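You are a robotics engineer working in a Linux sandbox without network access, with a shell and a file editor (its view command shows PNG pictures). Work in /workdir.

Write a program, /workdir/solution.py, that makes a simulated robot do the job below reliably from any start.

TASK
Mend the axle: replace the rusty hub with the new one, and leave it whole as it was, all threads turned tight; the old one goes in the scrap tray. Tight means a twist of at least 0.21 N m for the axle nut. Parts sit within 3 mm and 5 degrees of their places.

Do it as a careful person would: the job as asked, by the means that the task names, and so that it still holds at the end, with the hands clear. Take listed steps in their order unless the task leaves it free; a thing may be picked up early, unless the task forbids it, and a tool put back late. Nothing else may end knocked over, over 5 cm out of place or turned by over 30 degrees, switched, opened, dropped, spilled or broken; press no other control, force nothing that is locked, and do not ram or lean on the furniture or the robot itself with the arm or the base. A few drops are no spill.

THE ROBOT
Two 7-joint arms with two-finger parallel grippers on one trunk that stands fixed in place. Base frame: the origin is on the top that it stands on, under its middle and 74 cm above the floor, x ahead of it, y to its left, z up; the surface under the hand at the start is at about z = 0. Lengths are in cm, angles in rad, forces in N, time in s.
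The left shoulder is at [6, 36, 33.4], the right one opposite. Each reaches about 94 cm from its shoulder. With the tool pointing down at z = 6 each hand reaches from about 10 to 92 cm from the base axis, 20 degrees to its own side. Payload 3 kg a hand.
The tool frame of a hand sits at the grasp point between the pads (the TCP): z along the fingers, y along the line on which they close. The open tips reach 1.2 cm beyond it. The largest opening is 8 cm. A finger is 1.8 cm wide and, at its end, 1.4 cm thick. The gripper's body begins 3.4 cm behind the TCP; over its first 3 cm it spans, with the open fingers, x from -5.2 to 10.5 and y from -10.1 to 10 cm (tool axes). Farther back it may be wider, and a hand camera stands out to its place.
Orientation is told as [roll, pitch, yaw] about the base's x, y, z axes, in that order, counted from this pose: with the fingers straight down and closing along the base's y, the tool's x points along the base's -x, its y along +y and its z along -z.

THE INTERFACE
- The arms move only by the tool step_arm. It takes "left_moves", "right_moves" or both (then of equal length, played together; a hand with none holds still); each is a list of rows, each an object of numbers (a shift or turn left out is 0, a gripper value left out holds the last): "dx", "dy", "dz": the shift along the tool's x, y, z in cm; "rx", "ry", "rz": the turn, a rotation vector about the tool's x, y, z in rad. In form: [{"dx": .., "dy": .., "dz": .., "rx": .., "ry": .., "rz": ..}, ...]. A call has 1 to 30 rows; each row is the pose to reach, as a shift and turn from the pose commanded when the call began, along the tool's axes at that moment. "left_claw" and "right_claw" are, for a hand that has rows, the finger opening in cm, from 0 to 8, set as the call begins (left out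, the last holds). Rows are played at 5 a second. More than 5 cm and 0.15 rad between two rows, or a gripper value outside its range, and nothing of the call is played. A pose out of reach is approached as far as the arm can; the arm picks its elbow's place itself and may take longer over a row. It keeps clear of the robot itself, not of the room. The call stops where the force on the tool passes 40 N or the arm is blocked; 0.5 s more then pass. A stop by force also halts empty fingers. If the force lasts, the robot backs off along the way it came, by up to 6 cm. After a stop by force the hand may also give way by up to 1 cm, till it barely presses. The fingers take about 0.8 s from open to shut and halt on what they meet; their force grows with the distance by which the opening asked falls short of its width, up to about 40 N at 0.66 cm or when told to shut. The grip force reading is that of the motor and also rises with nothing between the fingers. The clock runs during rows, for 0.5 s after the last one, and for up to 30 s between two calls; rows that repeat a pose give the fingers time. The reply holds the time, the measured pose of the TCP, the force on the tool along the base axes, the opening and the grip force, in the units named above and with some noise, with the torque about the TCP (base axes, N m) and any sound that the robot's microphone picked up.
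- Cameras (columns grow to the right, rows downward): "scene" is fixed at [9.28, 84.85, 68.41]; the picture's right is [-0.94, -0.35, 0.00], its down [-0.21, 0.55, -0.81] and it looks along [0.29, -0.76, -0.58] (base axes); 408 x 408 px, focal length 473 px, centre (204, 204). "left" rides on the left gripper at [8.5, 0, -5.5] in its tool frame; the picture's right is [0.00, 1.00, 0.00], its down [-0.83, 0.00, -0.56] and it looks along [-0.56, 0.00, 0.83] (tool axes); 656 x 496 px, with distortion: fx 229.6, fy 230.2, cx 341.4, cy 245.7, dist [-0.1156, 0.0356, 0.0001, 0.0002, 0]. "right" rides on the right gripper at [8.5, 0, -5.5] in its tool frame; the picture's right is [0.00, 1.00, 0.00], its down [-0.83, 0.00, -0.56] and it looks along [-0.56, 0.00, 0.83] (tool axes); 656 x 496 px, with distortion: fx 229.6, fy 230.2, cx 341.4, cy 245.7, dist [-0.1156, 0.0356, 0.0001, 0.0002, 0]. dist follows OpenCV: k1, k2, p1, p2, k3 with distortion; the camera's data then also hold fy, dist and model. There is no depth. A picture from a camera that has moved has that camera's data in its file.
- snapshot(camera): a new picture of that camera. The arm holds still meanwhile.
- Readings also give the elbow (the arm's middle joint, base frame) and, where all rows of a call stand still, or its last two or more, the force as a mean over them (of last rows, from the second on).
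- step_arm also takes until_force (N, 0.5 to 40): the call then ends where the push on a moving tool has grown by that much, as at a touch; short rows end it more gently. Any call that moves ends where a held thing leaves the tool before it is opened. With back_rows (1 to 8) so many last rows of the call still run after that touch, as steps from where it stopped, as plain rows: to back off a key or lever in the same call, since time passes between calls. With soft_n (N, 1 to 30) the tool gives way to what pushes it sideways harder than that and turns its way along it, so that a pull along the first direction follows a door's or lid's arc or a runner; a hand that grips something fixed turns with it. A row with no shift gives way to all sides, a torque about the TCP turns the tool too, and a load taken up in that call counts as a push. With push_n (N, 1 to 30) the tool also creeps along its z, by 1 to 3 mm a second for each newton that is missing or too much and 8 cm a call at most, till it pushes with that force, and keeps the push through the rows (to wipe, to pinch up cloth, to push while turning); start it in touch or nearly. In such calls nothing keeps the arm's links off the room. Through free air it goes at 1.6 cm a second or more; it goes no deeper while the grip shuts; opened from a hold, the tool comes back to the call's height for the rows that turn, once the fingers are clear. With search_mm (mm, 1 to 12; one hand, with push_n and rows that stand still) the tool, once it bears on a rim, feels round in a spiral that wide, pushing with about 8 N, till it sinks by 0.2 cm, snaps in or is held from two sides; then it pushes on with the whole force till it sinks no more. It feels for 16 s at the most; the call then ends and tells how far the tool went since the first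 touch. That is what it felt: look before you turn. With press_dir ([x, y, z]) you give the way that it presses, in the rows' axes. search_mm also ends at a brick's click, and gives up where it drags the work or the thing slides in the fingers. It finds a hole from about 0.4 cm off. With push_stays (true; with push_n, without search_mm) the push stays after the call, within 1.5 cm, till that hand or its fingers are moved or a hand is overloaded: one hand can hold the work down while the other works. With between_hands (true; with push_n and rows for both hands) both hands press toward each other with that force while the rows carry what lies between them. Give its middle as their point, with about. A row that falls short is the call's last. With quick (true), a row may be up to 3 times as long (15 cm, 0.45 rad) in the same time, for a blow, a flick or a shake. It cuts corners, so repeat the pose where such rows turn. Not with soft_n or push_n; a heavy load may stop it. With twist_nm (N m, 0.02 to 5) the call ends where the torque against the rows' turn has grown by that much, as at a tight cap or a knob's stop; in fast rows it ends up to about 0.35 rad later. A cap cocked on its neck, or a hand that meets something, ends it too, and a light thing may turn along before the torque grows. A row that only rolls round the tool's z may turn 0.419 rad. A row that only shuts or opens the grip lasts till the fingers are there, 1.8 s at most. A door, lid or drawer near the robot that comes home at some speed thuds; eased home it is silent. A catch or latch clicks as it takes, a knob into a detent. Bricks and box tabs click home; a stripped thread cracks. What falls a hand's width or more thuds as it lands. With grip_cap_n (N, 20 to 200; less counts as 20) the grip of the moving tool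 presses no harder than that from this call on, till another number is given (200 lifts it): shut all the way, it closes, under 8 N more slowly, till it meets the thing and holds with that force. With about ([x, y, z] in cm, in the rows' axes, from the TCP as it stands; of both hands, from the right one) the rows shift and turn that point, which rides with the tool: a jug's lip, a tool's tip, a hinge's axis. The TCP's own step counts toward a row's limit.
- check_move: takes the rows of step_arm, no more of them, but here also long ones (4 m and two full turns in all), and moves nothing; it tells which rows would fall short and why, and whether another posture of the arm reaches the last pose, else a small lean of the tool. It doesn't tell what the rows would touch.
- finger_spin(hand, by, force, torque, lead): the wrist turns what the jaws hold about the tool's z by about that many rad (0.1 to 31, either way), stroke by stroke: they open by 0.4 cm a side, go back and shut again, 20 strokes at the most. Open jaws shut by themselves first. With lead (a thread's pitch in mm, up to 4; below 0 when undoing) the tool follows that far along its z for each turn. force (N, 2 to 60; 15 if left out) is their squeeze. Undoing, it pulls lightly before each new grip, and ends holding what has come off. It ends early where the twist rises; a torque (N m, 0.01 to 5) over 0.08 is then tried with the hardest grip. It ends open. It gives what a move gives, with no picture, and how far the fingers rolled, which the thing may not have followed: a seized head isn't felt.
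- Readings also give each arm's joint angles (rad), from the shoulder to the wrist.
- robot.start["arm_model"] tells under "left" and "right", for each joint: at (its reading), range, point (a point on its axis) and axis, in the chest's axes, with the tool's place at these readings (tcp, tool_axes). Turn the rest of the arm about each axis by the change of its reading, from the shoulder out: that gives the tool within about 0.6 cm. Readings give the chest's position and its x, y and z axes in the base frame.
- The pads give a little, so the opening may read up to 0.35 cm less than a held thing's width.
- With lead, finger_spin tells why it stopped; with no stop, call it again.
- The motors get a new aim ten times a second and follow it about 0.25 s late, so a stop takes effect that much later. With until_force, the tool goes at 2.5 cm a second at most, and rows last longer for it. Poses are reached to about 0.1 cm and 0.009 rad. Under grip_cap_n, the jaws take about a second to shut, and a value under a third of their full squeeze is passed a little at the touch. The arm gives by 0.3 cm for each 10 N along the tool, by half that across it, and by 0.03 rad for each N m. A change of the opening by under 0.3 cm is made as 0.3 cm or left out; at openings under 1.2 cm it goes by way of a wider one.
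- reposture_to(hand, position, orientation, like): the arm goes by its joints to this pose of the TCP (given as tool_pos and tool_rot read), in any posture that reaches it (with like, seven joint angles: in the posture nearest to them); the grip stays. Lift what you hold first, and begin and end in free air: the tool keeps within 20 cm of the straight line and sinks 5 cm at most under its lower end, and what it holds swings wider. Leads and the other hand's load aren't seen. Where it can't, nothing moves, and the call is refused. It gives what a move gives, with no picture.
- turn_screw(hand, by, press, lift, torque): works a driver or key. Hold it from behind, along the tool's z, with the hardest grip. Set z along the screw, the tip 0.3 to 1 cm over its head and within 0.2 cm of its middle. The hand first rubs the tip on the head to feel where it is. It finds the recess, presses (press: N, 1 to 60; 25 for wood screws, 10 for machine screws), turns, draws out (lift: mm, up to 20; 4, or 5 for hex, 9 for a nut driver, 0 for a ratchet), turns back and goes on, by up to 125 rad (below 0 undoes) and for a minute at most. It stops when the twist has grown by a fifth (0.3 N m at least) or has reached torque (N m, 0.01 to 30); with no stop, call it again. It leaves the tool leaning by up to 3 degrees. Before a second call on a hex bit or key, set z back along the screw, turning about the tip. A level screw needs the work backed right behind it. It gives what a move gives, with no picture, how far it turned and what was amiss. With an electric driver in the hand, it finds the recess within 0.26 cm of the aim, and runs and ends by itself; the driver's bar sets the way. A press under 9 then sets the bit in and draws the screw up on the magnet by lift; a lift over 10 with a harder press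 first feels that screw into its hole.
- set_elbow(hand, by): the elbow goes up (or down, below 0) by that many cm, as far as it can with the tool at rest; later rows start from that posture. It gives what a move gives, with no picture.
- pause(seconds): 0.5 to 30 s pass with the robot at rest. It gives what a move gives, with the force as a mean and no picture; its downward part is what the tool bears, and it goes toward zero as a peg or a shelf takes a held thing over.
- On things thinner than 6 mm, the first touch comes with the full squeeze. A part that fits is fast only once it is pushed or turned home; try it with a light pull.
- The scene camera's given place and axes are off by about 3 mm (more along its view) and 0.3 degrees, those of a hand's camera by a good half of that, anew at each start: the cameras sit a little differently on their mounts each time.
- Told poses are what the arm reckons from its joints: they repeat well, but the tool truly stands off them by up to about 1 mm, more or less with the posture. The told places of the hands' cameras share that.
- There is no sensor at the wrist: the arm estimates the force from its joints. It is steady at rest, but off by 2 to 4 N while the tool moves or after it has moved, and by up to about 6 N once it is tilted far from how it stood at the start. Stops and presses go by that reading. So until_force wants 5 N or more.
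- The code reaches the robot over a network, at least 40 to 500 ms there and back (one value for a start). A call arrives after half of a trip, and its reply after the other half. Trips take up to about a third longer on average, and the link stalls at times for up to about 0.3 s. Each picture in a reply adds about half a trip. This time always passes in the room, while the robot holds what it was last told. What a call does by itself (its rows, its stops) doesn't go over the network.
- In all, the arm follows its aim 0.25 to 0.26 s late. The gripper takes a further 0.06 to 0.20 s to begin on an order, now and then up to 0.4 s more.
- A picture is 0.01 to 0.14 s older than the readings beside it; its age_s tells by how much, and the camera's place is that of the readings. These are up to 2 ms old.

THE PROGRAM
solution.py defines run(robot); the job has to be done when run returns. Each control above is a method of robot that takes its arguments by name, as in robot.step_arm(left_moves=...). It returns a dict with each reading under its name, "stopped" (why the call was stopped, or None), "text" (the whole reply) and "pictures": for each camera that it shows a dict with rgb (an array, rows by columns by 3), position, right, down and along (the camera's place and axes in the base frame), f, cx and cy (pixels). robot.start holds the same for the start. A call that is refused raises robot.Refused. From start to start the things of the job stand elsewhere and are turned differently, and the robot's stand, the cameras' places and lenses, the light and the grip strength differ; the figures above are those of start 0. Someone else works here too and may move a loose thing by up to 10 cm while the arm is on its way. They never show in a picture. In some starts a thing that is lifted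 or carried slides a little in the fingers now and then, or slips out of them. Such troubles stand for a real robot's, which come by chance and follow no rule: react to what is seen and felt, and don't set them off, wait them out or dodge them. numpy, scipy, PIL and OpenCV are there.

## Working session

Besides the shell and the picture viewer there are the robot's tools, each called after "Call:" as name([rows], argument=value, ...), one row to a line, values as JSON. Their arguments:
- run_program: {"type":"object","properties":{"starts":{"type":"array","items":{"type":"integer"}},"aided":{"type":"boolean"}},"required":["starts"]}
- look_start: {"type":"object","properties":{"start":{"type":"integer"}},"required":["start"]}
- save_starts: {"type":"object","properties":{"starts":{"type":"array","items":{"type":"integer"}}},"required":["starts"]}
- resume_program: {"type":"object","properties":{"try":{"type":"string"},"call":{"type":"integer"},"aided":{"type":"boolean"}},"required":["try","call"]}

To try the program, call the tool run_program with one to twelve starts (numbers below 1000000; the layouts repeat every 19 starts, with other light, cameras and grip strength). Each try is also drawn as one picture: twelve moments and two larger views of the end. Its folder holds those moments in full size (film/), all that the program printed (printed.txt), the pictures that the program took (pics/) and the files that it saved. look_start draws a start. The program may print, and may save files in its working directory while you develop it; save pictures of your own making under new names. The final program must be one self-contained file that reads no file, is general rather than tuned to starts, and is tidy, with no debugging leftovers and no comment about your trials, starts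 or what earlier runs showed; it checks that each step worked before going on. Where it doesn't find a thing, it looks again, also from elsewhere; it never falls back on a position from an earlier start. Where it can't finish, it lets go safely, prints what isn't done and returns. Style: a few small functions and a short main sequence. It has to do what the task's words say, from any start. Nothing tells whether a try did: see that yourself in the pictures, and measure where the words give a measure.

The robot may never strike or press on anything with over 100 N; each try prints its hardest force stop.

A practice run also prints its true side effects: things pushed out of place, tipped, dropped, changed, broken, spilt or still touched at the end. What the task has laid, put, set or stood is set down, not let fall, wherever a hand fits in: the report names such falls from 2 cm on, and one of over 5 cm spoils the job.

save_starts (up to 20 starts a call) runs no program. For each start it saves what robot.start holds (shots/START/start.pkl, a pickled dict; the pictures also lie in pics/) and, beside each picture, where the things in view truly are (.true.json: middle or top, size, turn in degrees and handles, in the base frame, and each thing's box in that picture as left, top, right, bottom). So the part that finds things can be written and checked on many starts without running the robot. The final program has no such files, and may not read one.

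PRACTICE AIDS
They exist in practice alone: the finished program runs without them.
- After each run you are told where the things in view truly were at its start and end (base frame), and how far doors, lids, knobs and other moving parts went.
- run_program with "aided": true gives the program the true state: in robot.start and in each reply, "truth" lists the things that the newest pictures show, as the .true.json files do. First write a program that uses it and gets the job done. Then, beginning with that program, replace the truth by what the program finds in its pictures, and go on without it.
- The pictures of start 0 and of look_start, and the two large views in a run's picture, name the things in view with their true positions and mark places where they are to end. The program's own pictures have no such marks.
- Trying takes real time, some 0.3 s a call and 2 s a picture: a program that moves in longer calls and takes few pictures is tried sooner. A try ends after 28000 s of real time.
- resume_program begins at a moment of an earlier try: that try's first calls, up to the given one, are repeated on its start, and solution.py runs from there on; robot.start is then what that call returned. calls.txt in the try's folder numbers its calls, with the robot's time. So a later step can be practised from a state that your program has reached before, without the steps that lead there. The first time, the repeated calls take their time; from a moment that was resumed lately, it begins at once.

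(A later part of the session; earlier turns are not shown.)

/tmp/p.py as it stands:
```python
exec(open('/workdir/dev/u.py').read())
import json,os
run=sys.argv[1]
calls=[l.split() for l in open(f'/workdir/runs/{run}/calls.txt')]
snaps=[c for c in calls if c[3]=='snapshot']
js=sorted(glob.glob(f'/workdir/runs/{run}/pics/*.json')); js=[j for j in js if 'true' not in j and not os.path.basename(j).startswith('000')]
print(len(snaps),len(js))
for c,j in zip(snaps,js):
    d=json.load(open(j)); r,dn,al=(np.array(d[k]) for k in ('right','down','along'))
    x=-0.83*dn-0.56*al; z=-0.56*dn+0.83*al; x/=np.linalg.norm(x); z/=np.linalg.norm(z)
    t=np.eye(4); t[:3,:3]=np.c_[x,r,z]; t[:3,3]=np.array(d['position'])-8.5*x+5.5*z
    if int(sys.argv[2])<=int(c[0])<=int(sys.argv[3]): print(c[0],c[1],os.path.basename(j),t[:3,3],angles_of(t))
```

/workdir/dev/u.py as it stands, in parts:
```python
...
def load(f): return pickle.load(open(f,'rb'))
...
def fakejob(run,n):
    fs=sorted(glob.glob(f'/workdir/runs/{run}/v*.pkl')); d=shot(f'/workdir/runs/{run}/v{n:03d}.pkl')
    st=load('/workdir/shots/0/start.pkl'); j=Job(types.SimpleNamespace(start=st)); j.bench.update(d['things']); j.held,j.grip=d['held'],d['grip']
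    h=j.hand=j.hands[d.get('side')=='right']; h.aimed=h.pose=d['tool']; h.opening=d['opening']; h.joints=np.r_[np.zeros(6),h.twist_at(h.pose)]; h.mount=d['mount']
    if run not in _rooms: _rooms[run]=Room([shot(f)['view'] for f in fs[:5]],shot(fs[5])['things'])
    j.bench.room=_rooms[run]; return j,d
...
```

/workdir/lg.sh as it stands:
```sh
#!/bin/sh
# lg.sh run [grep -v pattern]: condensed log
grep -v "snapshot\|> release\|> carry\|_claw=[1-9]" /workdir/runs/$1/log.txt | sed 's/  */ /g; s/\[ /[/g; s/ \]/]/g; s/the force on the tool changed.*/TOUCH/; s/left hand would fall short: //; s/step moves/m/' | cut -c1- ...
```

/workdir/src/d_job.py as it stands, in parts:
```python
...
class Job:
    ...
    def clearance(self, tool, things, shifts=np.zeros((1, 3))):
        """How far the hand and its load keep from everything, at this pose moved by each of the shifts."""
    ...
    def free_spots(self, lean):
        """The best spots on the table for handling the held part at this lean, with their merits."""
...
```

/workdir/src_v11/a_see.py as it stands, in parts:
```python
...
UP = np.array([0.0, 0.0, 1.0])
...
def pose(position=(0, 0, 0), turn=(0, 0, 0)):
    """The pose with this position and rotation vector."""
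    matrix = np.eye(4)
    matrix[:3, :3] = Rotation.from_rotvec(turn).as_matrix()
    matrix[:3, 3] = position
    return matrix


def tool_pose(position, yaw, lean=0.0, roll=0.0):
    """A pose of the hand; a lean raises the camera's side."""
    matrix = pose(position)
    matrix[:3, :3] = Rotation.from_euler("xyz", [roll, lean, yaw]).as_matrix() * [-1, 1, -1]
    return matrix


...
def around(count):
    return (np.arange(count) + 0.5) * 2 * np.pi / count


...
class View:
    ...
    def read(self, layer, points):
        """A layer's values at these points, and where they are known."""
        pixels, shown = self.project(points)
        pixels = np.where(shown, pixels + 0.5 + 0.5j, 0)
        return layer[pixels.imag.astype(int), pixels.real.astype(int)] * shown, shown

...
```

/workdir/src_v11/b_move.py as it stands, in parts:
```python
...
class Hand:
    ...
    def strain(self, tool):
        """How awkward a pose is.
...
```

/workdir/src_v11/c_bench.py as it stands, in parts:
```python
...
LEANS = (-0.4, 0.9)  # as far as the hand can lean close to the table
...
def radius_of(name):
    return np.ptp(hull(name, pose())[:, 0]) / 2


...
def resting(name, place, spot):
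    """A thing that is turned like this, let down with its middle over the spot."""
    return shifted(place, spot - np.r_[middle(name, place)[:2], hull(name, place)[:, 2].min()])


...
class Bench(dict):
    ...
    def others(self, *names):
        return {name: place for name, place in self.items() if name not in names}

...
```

```bash
cd /workdir && python /tmp/p.py 051_start239 60 130; echo; python /tmp/p.py 051_start240 135 330; sed -n 75,100p runs/051_start239/calls.txt
```

```text
69 69
68 320.4 086_left.json [ 50.62 -13.44   2.93] [-0.59 -0.    0.  ]
73 327.0 091_left.json [ 50.6  -13.47   4.99] [-0.58 -0.01 -0.  ]
77 333.3 095_left.json [35.1  14.13 18.48] [-0.39 -0.   -0.  ]
80 338.3 099_left.json [35.18 14.15 12.84] [-0.39 -0.   -0.  ]
92 357.3 112_left.json [46.87  5.14 26.12] [-0.65  0.6   0.  ]
95 362.9 115_left.json [32.62  7.74 18.13] [-0.05 -0.   -0.  ]
98 365.9 118_left.json [34.33 10.77 18.16] [-0.95 -0.    0.  ]
101 370.5 121_left.json [40.46  8.6  18.14] [-2.85 -0.   -0.  ]
104 376.2 125_left.json [44.91 17.62 18.14] [-2.62 -0.   -0.  ]
107 380.0 128_left.json [40.14 19.43 18.13] [-1.22 -0.   -0.  ]
110 383.8 131_left.json [37.5  14.98 18.14] [ 0.18 -0.    0.  ]
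113 390.5 134_left.json [35.87 33.59 20.62] [0.53 0.   0.  ]
116 393.5 137_left.json [36.15 30.11 20.6 ] [-0.37 -0.    0.  ]
120 400.9 142_left.json [36.35 31.04 14.5 ] [ 3.01 -0.   -0.  ]
126 412.6 148_left.json [50.   20.07 36.1 ] [-0.3   0.6   0.01]
129 417.8 151_left.json [ 45.03 -11.96  36.13] [-0.8   0.59  0.  ]

86 86
135 441.1 158_left.json [22.58 -9.49  6.65] [-0.98  0.65  0.  ]
140 448.0 163_left.json [22.53 -9.45  9.23] [-0.99  0.66  0.  ]
146 465.7 170_right.json [23.98 -7.48 22.15] [1.01 0.59 0.  ]
147 465.9 171_right.json [23.98 -7.48 22.16] [1.01 0.59 0.  ]
155 490.0 180_left.json [38.17 48.43  8.63] [ 1.15  0.64 -0.  ]
158 494.2 183_left.json [38.32 48.53  4.92] [ 1.15  0.64 -0.  ]
168 507.6 193_left.json [38.34 50.96 26.1 ] [1.57 0.6  0.  ]
171 514.8 196_left.json [36.85 46.03 15.75] [ 1.63 -0.   -0.  ]
174 520.0 200_left.json [33.67 52.82 15.66] [-0.77 -0.    0.  ]
177 522.7 203_left.json [36.94 53.95 15.66] [-1.67 -0.   -0.  ]
181 545.9 207_left.json [36.49 50.08  8.47] [ 1.13  0.65 -0.  ]
184 550.1 211_left.json [36.48 50.    4.9 ] [ 1.13  0.65 -0.  ]
198 578.9 226_left.json [39.78 17.33 26.05] [-0.5  0.6  0. ]
201 591.7 229_left.json [40.72 25.47 24.87] [ 0.54 -0.01 -0.  ]
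204 594.5 232_left.json [40.1  32.37 24.78] [-0.36 -0.   -0.  ]
213 616.9 242_right.json [ 32.09 -60.06  48.57] [-0.69 -0.    0.  ]
218 627.0 247_left.json [46.21 27.43 26.08] [-2.15  0.6   0.  ]
221 635.0 250_left.json [40.12 32.25 24.92] [-0.35 -0.   -0.  ]
224 637.8 253_left.json [40.68 25.4  24.86] [ 0.55 -0.01  0.  ]
242 683.3 272_left.json [46.2  27.46 26.08] [-2.15  0.59  0.  ]
245 691.4 276_left.json [40.07 32.37 24.84] [-0.35 -0.01  0.  ]
248 694.2 279_left.json [40.76 25.39 24.83] [ 0.55 -0.    0.  ]
265 738.5 297_left.json [46.15 27.45 26.1 ] [-2.15  0.6  -0.  ]
268 746.6 300_left.json [40.08 32.28 24.88] [-0.35 -0.   -0.  ]
271 749.4 303_left.json [40.7  25.38 24.86] [ 0.55 -0.01  0.  ]
289 795.8 322_left.json [46.27 27.46 26.07] [-2.16  0.6  -0.  ]
292 804.0 325_left.json [40.11 32.37 24.87] [-0.36 -0.    0.  ]
295 806.7 329_left.json [40.76 25.38 24.86] [ 0.55 -0.    0.  ]
312 851.8 347_left.json [46.33 27.47 26.06] [-2.15  0.6   0.  ]
315 859.9 350_left.json [40.06 32.27 24.85] [-0.35 -0.   -0.  ]
318 862.9 353_left.json [40.71 25.39 24.85] [ 0.55 -0.   -0.  ]
75 328.6 s check_move
76 333.1 s step_arm
77 333.3 s snapshot
78 334.6 s step_arm
79 338.1 s step_arm
80 338.3 s snapshot
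81 339.7 s step_arm
82 341.5 s step_arm
83 343.7 s step_arm
84 345.8 s step_arm
85 346.7 s check_move
86 349.4 s step_arm
87 350.5 s step_arm
88 352.1 s step_arm
89 353.6 s step_arm
90 353.8 s check_move
91 357.1 s step_arm
92 357.3 s snapshot
93 358.6 s check_move
94 362.8 s step_arm
95 362.9 s snapshot
96 363.2 s check_move
97 365.7 s step_arm
98 365.9 s snapshot
99 366.2 s check_move
100 370.3 s step_arm
```

View /workdir/runs/051_start240/film.png

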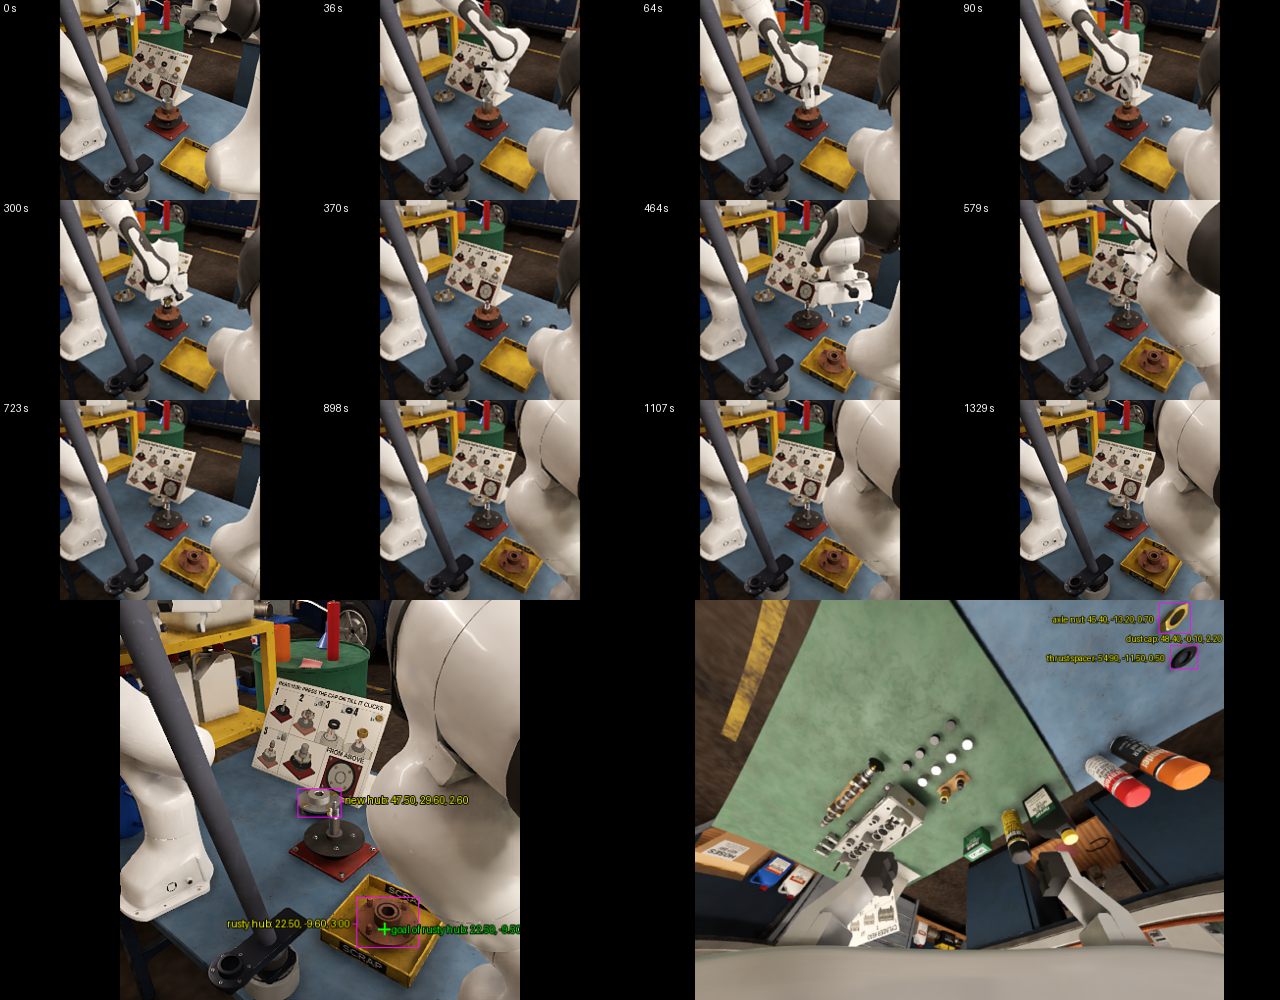

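View /workdir/runs/051_start239/film.png

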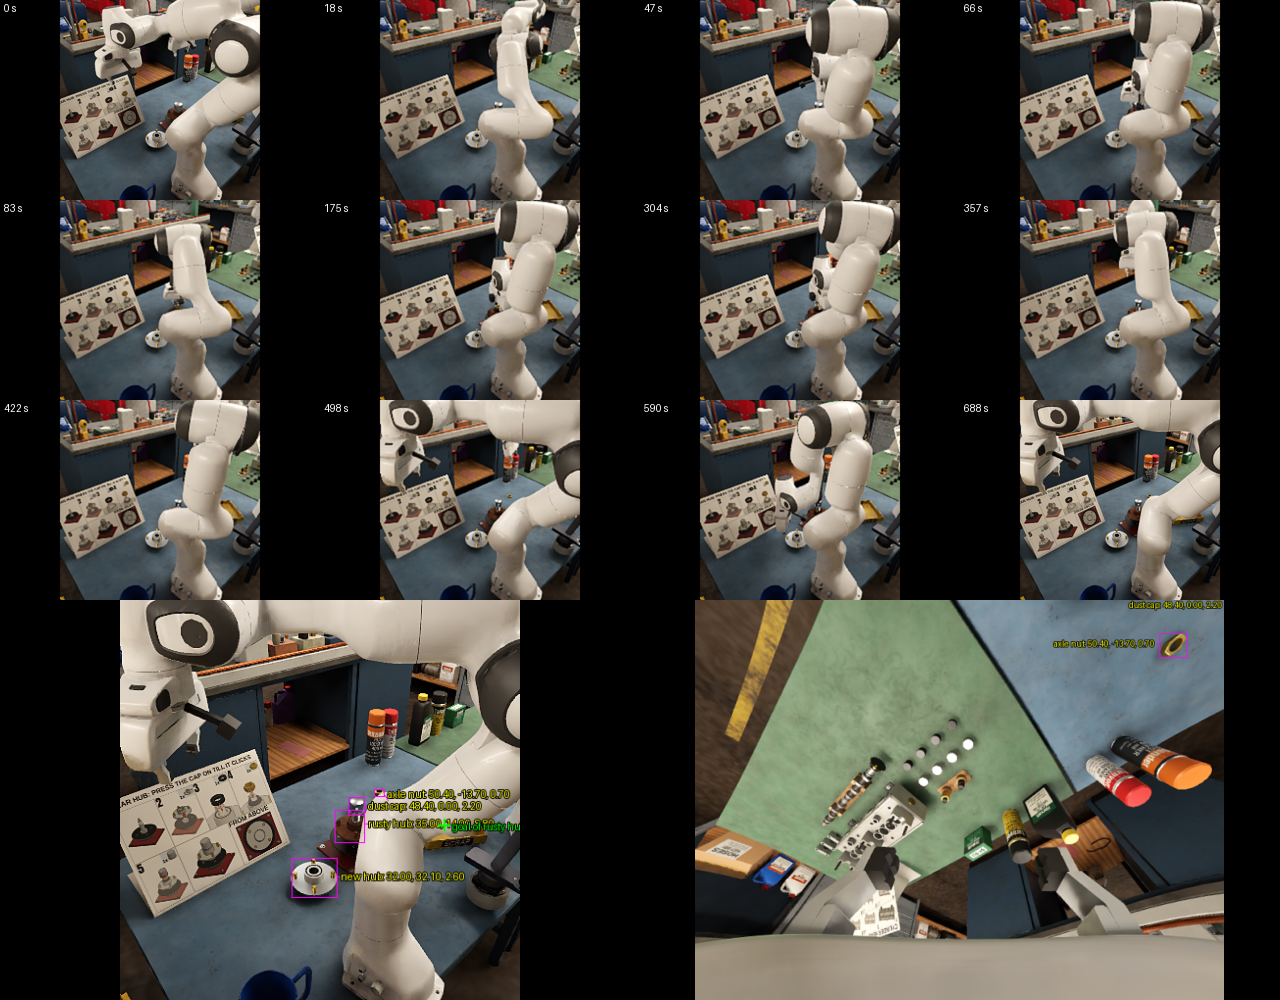

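```bash
cd /workdir && python - <<'E'
import cv2,numpy as np
r='/workdir/runs/051_start240/pics/'; q='/workdir/runs/051_start239/pics/'
ims=[cv2.imread(f) for f in (r+'226_left.png',r+'229_left.png',r+'247_left.png',q+'112_left.png')]
cv2.imwrite('/workdir/v/m.png',np.vstack([np.hstack(ims[:2]),np.hstack(ims[2:])]))
E
sed -n 184,198p runs/051_start240/calls.txt | tr '\n' ';'; echo; python /tmp/p.py 051_start227 175 660 | awk '{printf "%s | ", $0} NR%2==0{print ""}' | sed 's/[0-9]*_\(l\|r\)[a-z]*.json/\1/g; s/  */ /g' | head -60
```

```text
184 550.1 s snapshot;185 552.2 s step_arm;186 554.1 s step_arm;187 554.3 s check_move;188 559.9 s step_arm;189 562.0 s step_arm;190 563.2 s step_arm;191 564.9 s step_arm;192 568.1 s step_arm;193 572.4 s step_arm;194 573.5 s reposture_to;195 574.8 s step_arm;196 574.9 s check_move;197 578.8 s step_arm;198 578.9 s snapshot;
105 105 | 176 509.7 l [ 23.79 -10.43 4.58] [-3.08 0.12 0. ] | 
179 513.2 l [ 23.9 -10.53 1.64] [-3.08 0.12 0. ] | 189 543.7 l [47.98 51.41 3.06] [-2.56 0.11 0. ] | 
194 549.8 l [47.92 51.47 4.57] [-2.54 0.11 -0.01] | 200 570.1 r [29.99 4.18 21.18] [1.03 0.54 0. ] | 
202 573.3 r [29.93 4.15 21.12] [-0.16 0. 0.01] | 205 580.3 r [29.91 4.21 21.15] [ 3.03 -0. 0. ] | 
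207 583.1 r [29.9 4.16 21.13] [ 2.03 -0.01 0. ] | 209 586.0 r [29.95 4.1 21.08] [ 1.03 -0.01 0. ] | 
217 607.5 l [47.9 51.49 4.58] [1.66 0.38 0. ] | 219 609.9 l [47.88 51.48 1.74] [1.66 0.38 0. ] | 
227 627.5 l [28.54 23.11 3.14] [-0.98 0.38 0. ] | 232 633.8 l [28.46 23.01 4.86] [-0.98 0.38 0. ] | 
240 657.0 r [28.46 23.06 4.67] [ 1.11 -0. 0. ] | 243 660.6 r [28.69 23. 1.56] [ 1.11 -0. 0. ] | 
252 685.9 r [ 52.59 -16.36 2.98] [ 0.59 -0.01 0. ] | 257 692.4 r [ 52.69 -16.46 5.04] [ 0.59 -0.01 0. ] | 
268 723.4 r [ 52.67 -16.31 4.67] [ 0.6 -0. -0. ] | 271 726.9 r [ 52.61 -16.34 1.58] [ 0.6 -0.01 0. ] | 
281 754.1 r [ 52.4 -16.43 2.93] [-2.95 -0. 0. ] | 286 760.2 r [ 52.42 -16.52 4.69] [-2.94 -0. 0. ] | 
301 791.4 r [ 52.5 -16.44 4.69] [ 1.25 -0.01 0. ] | 305 796.5 r [ 52.79 -16.4 4.85] [ 1.25 -0.01 0. ] | 
321 822.3 r [ 52.53 -16.46 4.76] [ 1.24 -0.01 0. ] | 324 825.7 r [ 52.57 -16.43 1.75] [ 1.24 -0.01 0. ] | 
336 852.4 r [ 52.4 -16.35 3.08] [-2.94 -0.01 -0. ] | 341 858.4 r [ 52.38 -16.43 4.89] [-2.95 0. -0. ] | 
361 900.8 l [ 52.24 -16.38 4.67] [-1.9 0.37 0. ] | 372 928.9 l [ 50.3 -17.9 26.07] [-2.45 0.6 -0. ] | 
376 936.2 l [ 53.91 -19.94 15.12] [-1.05 -0. -0. ] | 379 941.5 l [ 44.1 -15.29 15.16] [-0.15 0. 0. ] | 
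394 979.8 r [ 52.2 -16.34 4.58] [ 0.2 -0.01 0. ] | 397 983.3 r [ 52.34 -16.33 1.51] [ 0.19 -0. 0. ] | 
408 1012.5 r [ 52.48 -16.49 2.9 ] [-2.55 -0. 0. ] | 413 1018.8 r [ 52.4 -16.57 5.05] [-2.55 0.01 -0. ] | 
425 1055.3 r [ 52.45 -16.49 4.54] [ 0.58 -0. -0. ] | 428 1058.8 r [ 52.42 -16.43 1.52] [ 0.59 -0. 0. ] | 
437 1084.8 r [ 52.5 -16.41 2.96] [-2.95 -0. 0. ] | 442 1090.9 r [ 52.49 -16.51 5. ] [-2.95 0. -0. ] | 
458 1123.3 r [ 52.48 -16.38 4.63] [ 1.25 -0. 0. ] | 460 1125.8 r [ 52.52 -16.41 1.53] [1.25 0. 0. ] | 
470 1150.0 r [ 52.51 -16.42 2.95] [-2.94 -0.01 -0. ] | 475 1156.0 r [ 52.43 -16.51 5.02] [-2.94 0. -0. ] | 
497 1199.5 l [ 52.44 -16.49 4.61] [-1.88 0.38 0. ] | 500 1202.9 l [ 52.37 -16.44 1.84] [-1.9 0.37 -0.01] | 
509 1222.3 l [28.43 23.14 3.31] [-0.98 0.37 0.01] | 514 1228.5 l [28.42 22.98 4.72] [-1. 0.39 -0.01] | 
523 1253.4 r [28.44 23.04 4.62] [ 2.13 -0. 0. ] | 526 1256.8 r [28.55 23. 1.57] [ 2.14 -0.01 0. ] | 
536 1283.7 r [ 52.49 -16.41 2.97] [-2.95 -0. -0. ] | 541 1290.1 r [ 52.5 -16.49 5.13] [-2.95 -0. -0. ] | 
564 1333.5 l [ 52.45 -16.57 4.63] [-1.9 0.38 -0. ] | 567 1337.0 l [ 52.4 -16.48 1.89] [-1.9 0.37 -0. ] | 
575 1355.2 l [28.5 22.96 3.25] [-0.99 0.36 -0. ] | 580 1361.3 l [28.47 22.96 4.7 ] [-0.97 0.38 0. ] | 
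589 1385.8 r [28.57 22.99 4.61] [0.07 0. 0. ] | 592 1389.2 r [28.71 23.06 1.59] [ 0.06 -0. -0. ] | 
601 1400.5 r [33.01 18.09 2.96] [ 0.59 -0.01 0. ] | 606 1406.6 r [33.16 18.03 5.09] [ 0.59 -0.01 0. ] | 
615 1430.4 l [33.06 18.17 4.61] [ 0.59 -0. -0. ] | 618 1433.9 l [32.83 18.06 1.55] [ 0.6 -0.01 -0. ] | 
623 1442.4 l [30.06 4. 18. ] [-0.85 -0. -0. ] | 633 1607.7 l [29.95 4.07 18.52] [-3.03 -0.02 -0.01] | 
639 1621.1 l [40.6 50.53 7.51] [-0.2 0. 0. ] | 643 1626.3 l [40.31 50.49 2.68] [-0.2 -0. 0. ] | 
651 1642.3 l [29.94 4.06 19.28] [-0.97 -0. -0. ] | 657 1653.4 l [29.84 4.04 18.6 ] [-0.98 -0.02 -0. ] | 
```

View /workdir/v/m.png

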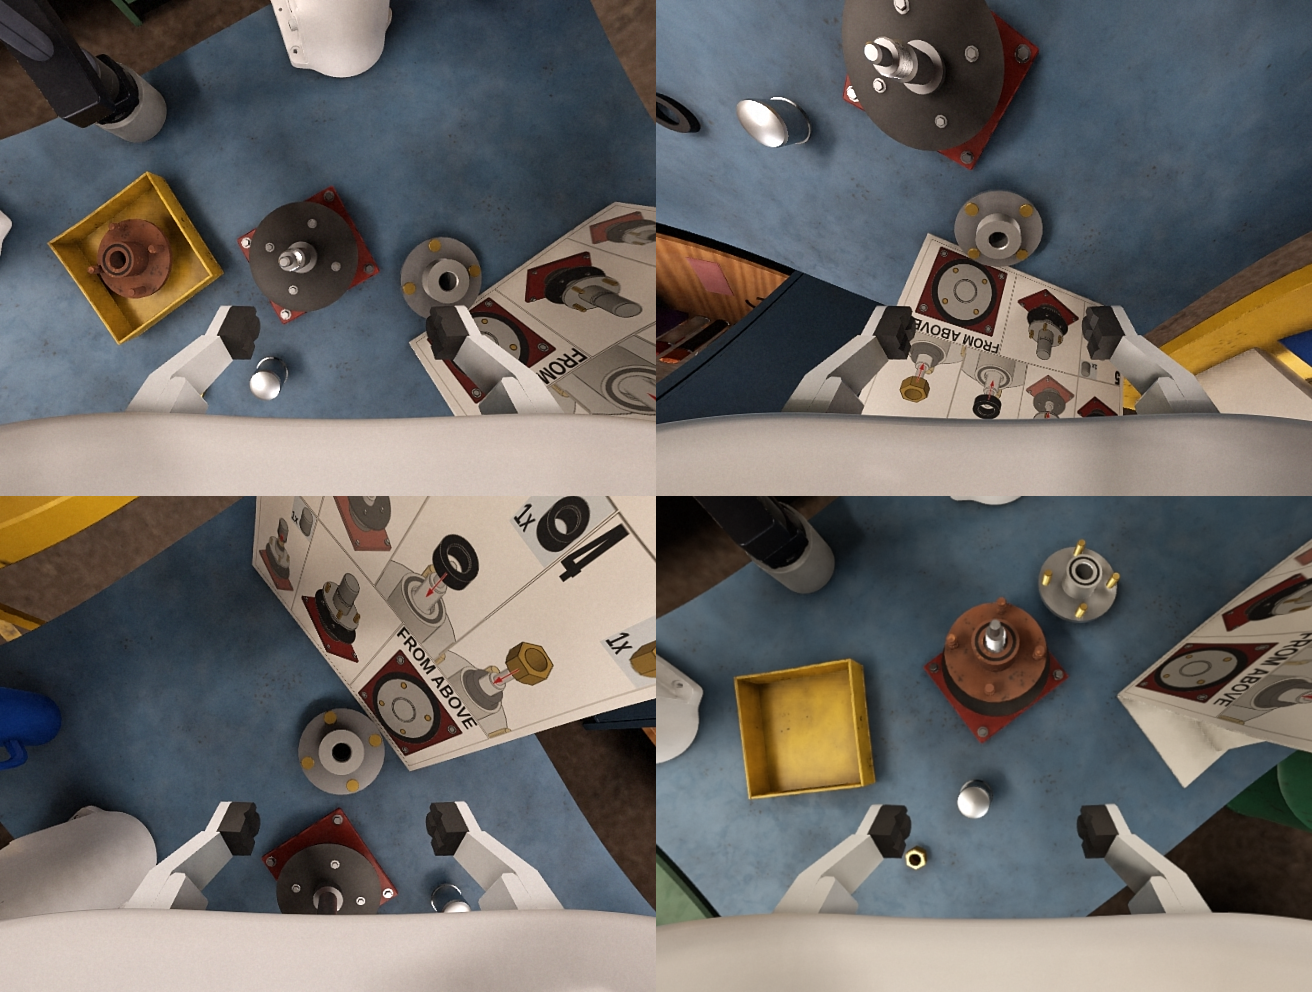

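```bash
cd /workdir && cat > /tmp/g.py <<'E'
exec(open('/workdir/dev/u.py').read())
fs=sorted(glob.glob('/workdir/runs/049_start221/v*.pkl'))
n=next(int(f[-7:-4]) for f in fs if load(f)['stack'][:2]==['put_on','take'] )
j,d=fakejob('049_start221',n); b=j.bench
b['new hub']=resting('new hub',pose(turn=np.radians(-60)*UP)@pose(turn=(np.pi,0,0)),np.array([47.5,29.6,0]))
print({k:v[:3,3] for k,v in b.items()})
g=b.room.gaps
for z in (3,8,14,20,26):
    print('z',z,[ next((x-8 for x in range(40,92) if g[x,y+55,z]==0),None) for y in range(16,60,3)])
for hand in j.hands:
    j.hand=hand; hand.opening=8; hand.joints=np.zeros(7)
    for yaw in np.radians(np.arange(-180,180,15)):
        row=[]
        for lean in np.linspace(*LEANS,6):
            t=tool_pose((47.5,29.6,5.2),yaw,lean)
            row.append(j.clearance(t,b.others('new hub'),np.arange(0,9,2)[:,None]*UP).min())
        if max(row)>-5: print(hand.side,round(np.degrees(yaw)),np.round(row,1),'strain',round(hand.strain(tool_pose((47.5,29.6,5.2),yaw,0.38)),1))
    break
E
python /tmp/g.py; python /tmp/p.py 051_start241 140 230 | sed 's/[0-9]*_\(l\|r\)[a-z]*.json/\1/g; s/  */ /g' | paste - - ; ./mk.sh src/z_debug.py
```

```text
{'tray': array([22.39, -9.31, -0.41]), 'rusty hub': array([22.51, -9.24,  0.45]), 'new hub': array([47.5, 29.6,  5.2]), 'axle': array([34.97, 13.96,  0.08]), 'spacer': array([ 52.86, -12.02,   0.  ]), 'nut': array([ 44.07, -12.57,   0.02]), 'cap': array([48.51, -0.01, -0.08])}
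z 3 [None, 76, 51, 50, 50, 50, 51, 51, 51, 51, 51, 51, 51, 51, 51]
z 8 [None, 76, 53, 50, 50, 50, 51, 51, 51, 51, 51, 51, 51, 52, 52]
z 14 [67, 67, 56, 52, 50, 50, 51, 51, 51, 51, 51, 51, 51, 53, 53]
z 20 [63, 63, 60, 56, 52, 50, 51, 51, 51, 51, 51, 52, 52, 53, 53]
z 26 [59, 59, 58, 58, 55, 51, 51, 51, 51, 51, 51, 51, 52, 53, 53]
left -180 [-7.  -5.9 -3.6 -3.4 -3.4 -1.6] strain 6.2
left -165 [-7.  -6.3 -3.6 -3.4 -3.4 -2.5] strain 5.7
left -30 [-3.3 -3.3 -5.3 -6.4 -7.  -7. ] strain 0.3
left -15 [-2.2 -3.3 -5.5 -6.9 -7.  -7. ] strain 0.1
left 0 [-1.4 -3.  -5.7 -7.  -7.  -7. ] strain 0.1
left 15 [-2.3 -3.3 -6.  -7.  -7.  -7. ] strain 0.3
left 150 [-6.5 -5.4 -3.6 -3.4 -3.4 -2.9] strain 7.9
left 165 [-6.9 -5.8 -3.6 -3.4 -3.4 -2. ] strain 7.2
76 76	140 471.2 r [ 25.59 -12.27 22.13] [ 0.88 0.6 -0. ]
141 471.6 r [ 25.59 -12.27 22.13] [ 0.88 0.6 -0. ]	147 486.6 l [28.23 31.85 8.61] [-1.25 0.64 0. ]
150 491.2 l [28.33 31.95 4.87] [-1.26 0.64 -0. ]	161 508.8 l [36.36 11.05 26.06] [-1.06 0.6 -0. ]
164 523.1 l [34.9 23.57 24.86] [ 0.45 -0. -0. ]	167 526.3 l [34.82 30.52 24.81] [-0.44 -0. -0. ]
180 570.4 l [41.86 27.04 8.36] [-2.15 0.64 0. ]	182 573.6 l [41.89 26.99 5.17] [-2.15 0.64 0. ]
188 588.9 l [37.91 0.09 39.99] [-0.65 -0. -1.57]	191 596.0 r [ 38.05 -12.75 40.02] [ 0.64 -0. 1.57]
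193 598.6 r [38.12 -8.62 40.11] [0.65 0.01 1.58]	205 634.2 r [52.61 -9.46 6.28] [2.16 0.64 0. ]
214 650.3 r [50.08 -8.9 26.07] [2.92 0.6 0. ]	217 655.7 r [48.64 -9.29 24.89] [ 3.12 -0. -0. ]
220 661.3 r [ 49.6 -12.07 15.74] [ 0.72 -0. -0. ]	223 664.5 r [48.69 -8.75 15.72] [-0.18 -0. -0. ]
1485 solution.py
```

Call:
run_program(starts=[227], aided=false)

```text
start 227: the program ran to its end; ended at 1431 s after 610 calls; force stops 0; side effects: none; picture: runs/052_start227/film.png
truly, at the start (base frame, cm): new hub middle [11.1, 19.0, 2.6], turned -7.0 degrees; dust cap middle [30.0, 4.0, 13.7], turned -90.0 degrees; rusty hub middle [30.0, 4.0, 8.8], turned -90.0 degrees; scrap tray top [38.4, -17.6, 0.4], turned -87.0 degrees; wheel hub leaflet middle [52.6, 18.4, 13.3], turned -76.0 degrees; rust loosener can middle [63.0, -39.0, 11.0], turned -110.0 degrees
truly, at the end (base frame, cm): new hub middle [30.0, 4.0, 8.8], turned -92.0 degrees; thrust spacer middle [30.0, 4.0, 11.9], turned -101.0 degrees; axle nut middle [28.6, 22.9, 0.7], turned -148.0 degrees; rusty hub middle [37.2, -17.5, 3.0], turned -123.0 degrees; scrap tray top [37.4, -17.7, 0.4], turned -88.0 degrees; wheel hub leaflet middle [53.2, 17.9, 13.3], turned -78.0 degrees
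nut: the fingers met something
nut: the fingers met something
nut: the fingers met something
Stopped: it did not work in several tries. Not done: put_on nut, put_on cap
```

```bash
cd /workdir && cp src_v10/*.py /tmp/ && ./lg.sh 052_start227 150 | grep "_claw=0\|SETBACK\|< \|check: NO\|force=8.*TOUCH" | awk '/check: NO/{n++; if(n>1) next} !/check: NO/{n=0} {print}' | sed 's/ F \[.*//; s/ cpu.*//' | cut -c1-130 | head -48; cat > /tmp/g2.py <<'E'
exec(open('/workdir/dev/u.py').read())
run='052_start227'
fs=sorted(glob.glob(f'/workdir/runs/{run}/v*.pkl'))
n=next(int(f[-7:-4]) for f in fs if load(f)['stack'][:2]==['put_on','take'] and load(f)['who']=='nut')
j,d=fakejob(run,n); b=j.bench
g=b.room.gaps; H=(g==0).sum(2)
im=cv2.applyColorMap(np.uint8(np.clip(H*7,0,255)),cv2.COLORMAP_VIRIDIS); sc=7
im=cv2.resize(im,None,fx=sc,fy=sc,interpolation=cv2.INTER_NEAREST)
P=lambda p:(int((p[1]+55.5)*sc),int((p[0]+8.5)*sc))
for k,v in b.items(): cv2.circle(im,P(v[:3,3]),int(radius_of(k)*sc),(255,255,255),1); cv2.putText(im,k,P(v[:3,3]),0,.4,(255,255,255))
for p in ((47.9,51.5),(28.5,23),(52.5,-16.4),(6,36),(6,-36),(0,0)): cv2.circle(im,P(p),5,(0,0,255),-1)
cv2.imwrite('/workdir/v/m.png',np.hstack([im[::-1,::-1],cv2.resize(cv2.imread(f'/workdir/runs/{run}/film/'+sorted(__import__('os').listdir(f'/workdir/runs/{run}/film'))[7]),(644,644))]))
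E
python /tmp/g2.py
```

```text
 35 63.1 m=1 _claw=0 [29.96 4.04 14.17] [0. -0. -0.78]
 44 85.2 m=14 force=8 [40.61 50.49 2.73] [-0. -0.02 -0.2]
 47 88.2 < take_off cap True at [40.63 50.52 2.11] yaw 34 tilt 0
 67 310.4 m=14 force=8 [24.08 -10.61 1.24] [-0.01 0. -0.97]
 70 312.9 < take_off nut True at [24.01 -10.58 0.69] yaw -26 tilt 0
 78 324.7 m=1 _claw=0 [29.93 4. 12.76] [0. -0. -0.78]
 88 348.0 m=14 force=8 [33.51 54.01 1.37] [-0. 0. -0.2]
 91 350.6 < take_off spacer True at [33.47 54.03 0.49] yaw 34 tilt 0
105 377.3 m=1 _claw=0 [29.95 4.02 11.02] [0. 0.65 -1.58]
114 393.5 m=14 force=8 [38.13 -17.4 5.25] [-0.01 0.65 -2.16]
117 396.1 < scrap rusty hub False at [38.08 -17.41 3.06] yaw -34 tilt 0
121 401.5 < scrap rusty hub True at [38.08 -17.41 3.06] yaw -34 tilt 0
130 415.8 m=1 _claw=0 [11.01 19. 4.86] [0. 0.65 -0.12]
139 436.3 m=11 force=8 [29.92 4.08 11.08] [0. 0.65 -1.6]
142 439.7 < put_on new hub True at [29.87 4.02 8.87] yaw -91 tilt 0
156 469.6 m=1 _claw=0 [33.42 54.02 1.42] [0. 0. -0.2]
164 488.3 m=18 force=8 [30. 4.08 12.82] [-0.01 0.01 -0.98]
167 491.3 < put_on spacer True at [30. 4.04 11.75] yaw -11 tilt 0
177 506.4 m=1 _claw=0 [24.14 -10.65 1.56] [0. 0.13 -3.07]
188 539.2 m=14 force=8 [48.07 51.52 1.55] [-0. 0.13 -2.54]
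191 542.0 < put_on nut False at [47.89 51.46 0.7] yaw 4 tilt 0
218 605.8 m=1 _claw=0 [47.78 51.57 1.57] [0. -0.14 -0.43]
228 630.8 m=14 force=8 [48.12 51.42 1.58] [0. -0.13 1.]
231 633.5 < put_on nut False at [48.14 51.58 0.74] yaw 89 tilt 0
243 658.0 m=1 _claw=0 [48.11 51.68 1.61] [-0.01 -0.14 -1.08]
253 683.2 m=14 force=8 [48.09 51.53 1.6] [-0.01 -0.13 1.]
256 686.0 < put_on nut False at [48.12 51.6 0.75] yaw -152 tilt 0
265 705.2 m=8 force=8 [48.12 51.58 2.49] [0. 0.38 2.05]
265 705.2 SETBACK the fingers met something
281 737.6 m=1 _claw=0 [48.03 51.61 1.62] [0.01 -0.14 -0.05]
290 761.5 m=14 force=8 [48.09 51.54 1.65] [0. -0.13 1.01]
293 764.1 < put_on nut False at [48.06 51.62 0.72] yaw -92 tilt 0
305 789.0 m=1 _claw=0 [48.04 51.82 1.59] [0. -0.14 -1.08]
315 813.9 m=14 force=8 [48.08 51.47 1.6] [0. -0.13 1.01]
318 816.5 < put_on nut False at [48.11 51.61 0.74] yaw 28 tilt 0
330 838.4 m=1 _claw=0 [48.15 51.65 1.79] [-0. 0.38 2.05]
338 856.8 m=14 force=8 [28.59 22.97 1.83] [-0.01 0.38 -0.98]
341 859.6 < put_on nut False at [28.5 23.01 0.71] yaw -146 tilt 0
353 887.7 stepR moves=1 _claw=0 [28.65 22.93 1.46] [-0. -0. 1.11]
362 914.5 stepR moves=14 force=8 [52.63 -16.57 1.47] [0. 0. 0.59]
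365 917.3 < put_on nut False at [52.57 -16.45 0.73] yaw -177 tilt 0
380 955.2 stepR moves=1 _claw=0 [52.49 -16.47 1.55] [0.01 0. 0.59]
389 978.3 stepR moves=14 force=8 [52.48 -16.55 1.54] [0.01 0. -0.19]
392 981.1 < put_on nut False at [52.56 -16.5 0.66] yaw 139 tilt 0
404 1010.9 stepR moves=1 _claw=0 [52.53 -16.53 1.51] [0.01 0. 0.85]
412 1033.2 stepR moves=14 force=8 [52.59 -16.52 1.54] [0. -0. -0.2]
415 1036.0 < put_on nut False at [52.51 -16.48 0.67] yaw 79 tilt 0
428 1064.9 stepR moves=1 _claw=0 [52.45 -16.52 1.5] [0. 0. 0.84]
```

View /workdir/v/m.png

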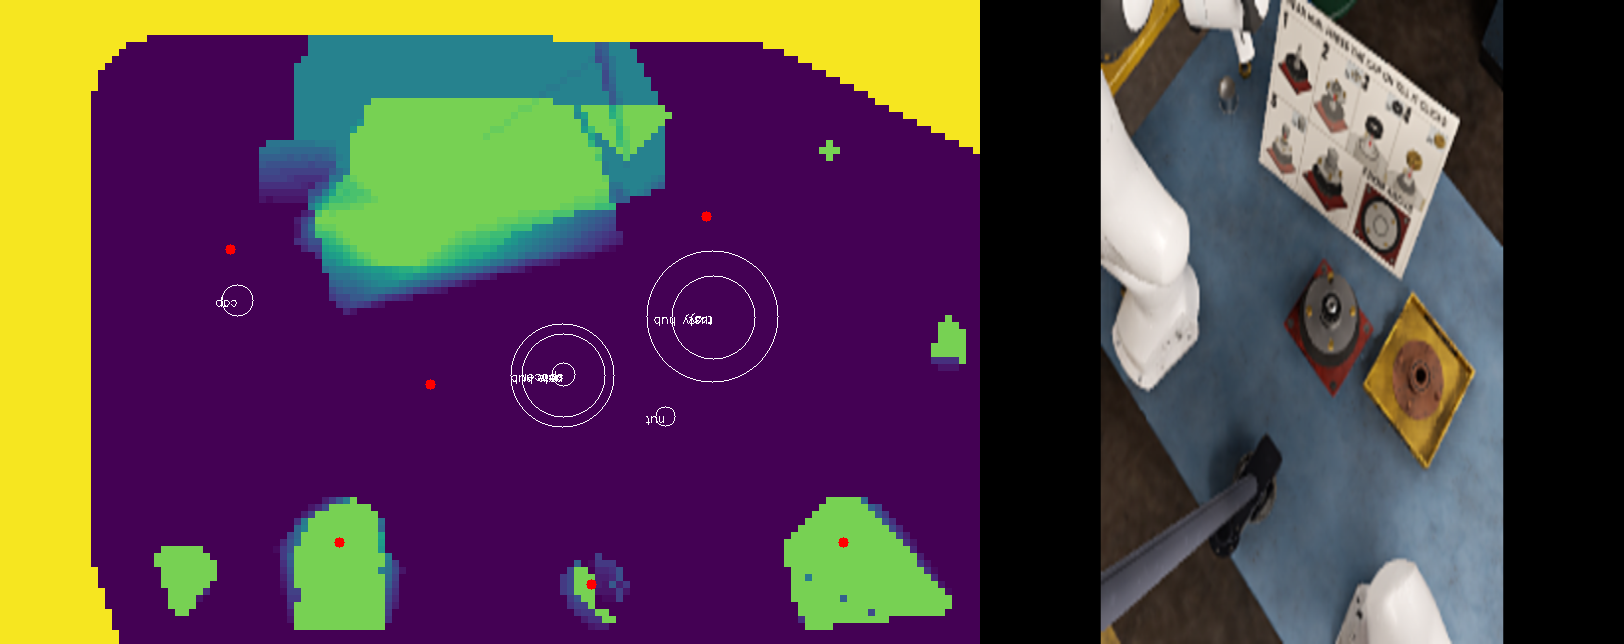

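```bash
cd /workdir && cat > /tmp/g3.py <<'E'
exec(open('/workdir/dev/u.py').read())
run='052_start227'
fs=sorted(glob.glob(f'/workdir/runs/{run}/v*.pkl'))
n=next(int(f[-7:-4]) for f in fs if load(f)['stack'][:2]==['put_on','take'] and load(f)['who']=='nut')
j,d=fakejob(run,n); b=j.bench; L=j.hand=j.hands[0]; L.opening=5.8; L.joints=np.zeros(7); j.held=None
def show(spot):
    r=[]
    for yaw in around(12):
        t=tool_pose(np.r_[spot[:2],1.4],yaw,0)
        r.append((j.clearance(t,b.others('nut'),np.arange(0,9,2)[:,None]*UP).min(),L.strain(t)))
    r=np.array(r); print(np.round(spot[:2],1),'gap',' '.join(f'{v:4.1f}' for v in r[:,0]),'| strain',' '.join(f'{v:3.0f}' for v in r[:,1]))
for s in ((24,-10.6),(48,51.5),(28.5,23),(52.5,-16.4),(33.5,54),(33,18)): show(np.array(s))
for hand,lean in ((0,0.13),(1,0)):
    j.hand=j.hands[hand]; j.hand.opening=2.95; j.held='nut'; j.grip=np.linalg.inv(tool_pose((0,0,1.4),0,lean))
    S=list(j.free_spots(lean)); j.held=None; j.hand=L; L.opening=5.8
    print('hand',hand)
    for s,m in S: print(round(m,1),end=' '); show(s)
E
python /tmp/g3.py
```

```text
[ 24.  -10.6] gap  0.1  0.4 -1.2 -1.5 -0.2 -0.7  0.4 -0.7 -1.2 -1.5 -0.3 -0.7 | strain   1   3   5   3   2   2   1   1   1   0   0   1
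[48.  51.5] gap -2.4 -2.4 -2.4 -2.4 -2.4 -2.4 -2.4 -2.4 -2.4 -2.4 -2.4 -2.4 | strain   1   1   1   2   4   6   4   3   2   2   1   1
[28.5 23. ] gap  1.4  3.4  1.6  1.4  2.9  1.6  1.5  2.6  2.6  2.3  3.1  1.8 | strain   6   6   8  10   9   7   7   6   6   6   5   5
[ 52.5 -16.4] gap -5.0 -5.0 -5.0 -5.0 -5.0 -5.0 -5.0 -5.0 -5.0 -5.0 -5.0 -5.0 | strain   1   2   4   4   2   2   1   1   1   0   0   0
[33.5 54. ] gap  0.7  0.2 -0.2  0.9  0.5  0.5  1.2  0.2 -0.2  0.5  1.4  1.6 | strain   3   3   3   3   5   7   6   5   4   4   3   3
[33 18] gap -1.3 -1.3 -2.2 -1.7 -0.8 -1.8 -1.7 -0.3 -0.4 -0.6 -1.5 -1.8 | strain   3   4   5   8   6   5   4   4   4   3   3   3
hand 0
-53.3 [48.  51.5] gap -2.4 -2.4 -2.4 -2.4 -2.4 -2.4 -2.4 -2.4 -2.4 -2.4 -2.4 -2.4 | strain   1   1   1   2   4   6   4   3   2   2   1   1
-56.7 [ 24.  -10.5] gap  0.0  0.4 -1.2 -1.5 -0.3 -0.8  0.3 -0.8 -1.2 -1.5 -0.4 -0.8 | strain   1   3   5   3   2   2   1   1   1   0   0   1
-58.4 [53. 51.] gap -6.0 -6.0 -6.0 -6.0 -6.0 -6.0 -6.0 -6.0 -6.0 -6.0 -6.0 -6.0 | strain   0   1   1   2   4   5   3   2   2   1   1   1
-58.8 [33.5 50.5] gap  1.1  0.5 -0.7 -0.7  0.8  0.5  0.5  0.8 -0.7 -0.7  0.5  1.1 | strain   3   3   4   4   6   9   7   5   5   4   4   4
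-59.9 [42.  -2.5] gap -0.3 -1.8 -2.0 -2.6 -2.8 -2.0 -3.4 -3.4 -2.0 -2.6 -2.8 -2.2 | strain   1   2   4   4   3   2   1   1   1   0   0   0
-60.6 [33. 18.] gap -1.3 -1.3 -2.2 -1.7 -0.8 -1.8 -1.7 -0.3 -0.4 -0.6 -1.5 -1.8 | strain   3   4   5   8   6   5   4   4   4   3   3   3
-61.5 [45. 56.] gap  0.9  0.5  0.5  0.5 -1.2 -0.3  0.5  1.0  0.7  0.5 -1.2 -0.3 | strain   1   1   1   2   4   6   4   3   2   2   2   1
-62.9 [64. 52.] gap -7.0 -7.0 -7.0 -7.0 -7.0 -7.0 -7.0 -7.0 -7.0 -7.0 -7.0 -7.0 | strain   0   0   1   2   3   5   3   2   1   1   1   0
-63.3 [59.  52.5] gap -4.9 -4.9 -4.9 -4.9 -4.9 -4.9 -4.9 -4.9 -4.9 -4.9 -4.9 -4.9 | strain   0   0   1   1   3   5   3   2   1   1   1   0
-63.4 [17.5  1. ] gap  0.1 -0.5 -2.2 -2.4 -1.8 -2.5 -2.2 -2.2 -1.8 -2.4 -2.2 -0.2 | strain   6   8  10   8   7   6   6   6   5   5   5   5
hand 1
-53.7 [ 52.5 -16.5] gap -4.9 -4.9 -4.9 -4.9 -4.9 -4.9 -4.9 -4.9 -4.9 -4.9 -4.9 -4.9 | strain   1   2   4   4   2   2   1   1   1   0   0   0
-61.4 [33. 18.] gap -1.3 -1.3 -2.2 -1.7 -0.8 -1.8 -1.7 -0.3 -0.4 -0.6 -1.5 -1.8 | strain   3   4   5   8   6   5   4   4   4   3   3   3
-62.1 [42.  -2.5] gap -0.3 -1.8 -2.0 -2.6 -2.8 -2.0 -3.4 -3.4 -2.0 -2.6 -2.8 -2.2 | strain   1   2   4   4   3   2   1   1   1   0   0   0
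-62.2 [17.  0.] gap -0.7 -0.7 -2.2 -2.3 -1.8 -1.9 -2.2 -2.2 -1.4 -2.3 -2.2 -0.7 | strain   8  10  11   9   9   8   8   7   7   7   7   7
-67.6 [23. -9.] gap -0.4  1.2  0.2 -0.0 -1.4 -1.8  0.2 -2.0 -2.1  0.1 -1.6 -1.6 | strain   2   3   5   3   2   2   1   1   1   0   1   1
-71.0 [38.  17.5] gap -0.3 -3.3 -3.8 -3.9 -3.8 -3.4 -3.4 -3.4 -3.8 -3.9 -3.8 -3.0 | strain   2   2   4   7   5   4   3   3   2   2   2   2
-74.1 [52.5 -9.5] gap -5.6 -5.6 -5.6 -5.6 -5.6 -5.6 -5.6 -5.6 -5.6 -5.6 -5.6 -5.6 | strain   1   2   3   5   3   2   1   1   1   0   0   0
-75.0 [37.  22.5] gap -0.7 -3.3 -3.8 -4.4 -4.0 -3.4 -3.4 -3.4 -3.8 -4.4 -4.0 -3.0 | strain   3   3   4   6   6   4   4   3   3   3   2   2
-76.4 [ 58. -16.] gap -7.0 -7.0 -7.0 -7.0 -7.0 -7.0 -7.0 -7.0 -7.0 -7.0 -7.0 -7.0 | strain   1   2   4   5   3   2   2   2   1   1   1   1
-76.7 [ 41.5 -31.5] gap -0.7  0.4  1.6  1.6  0.6 -0.4 -0.7  0.4  1.1  0.2  0.6 -0.4 | strain   2   4   7   5   3   3   3   2   2   1   2   2
```

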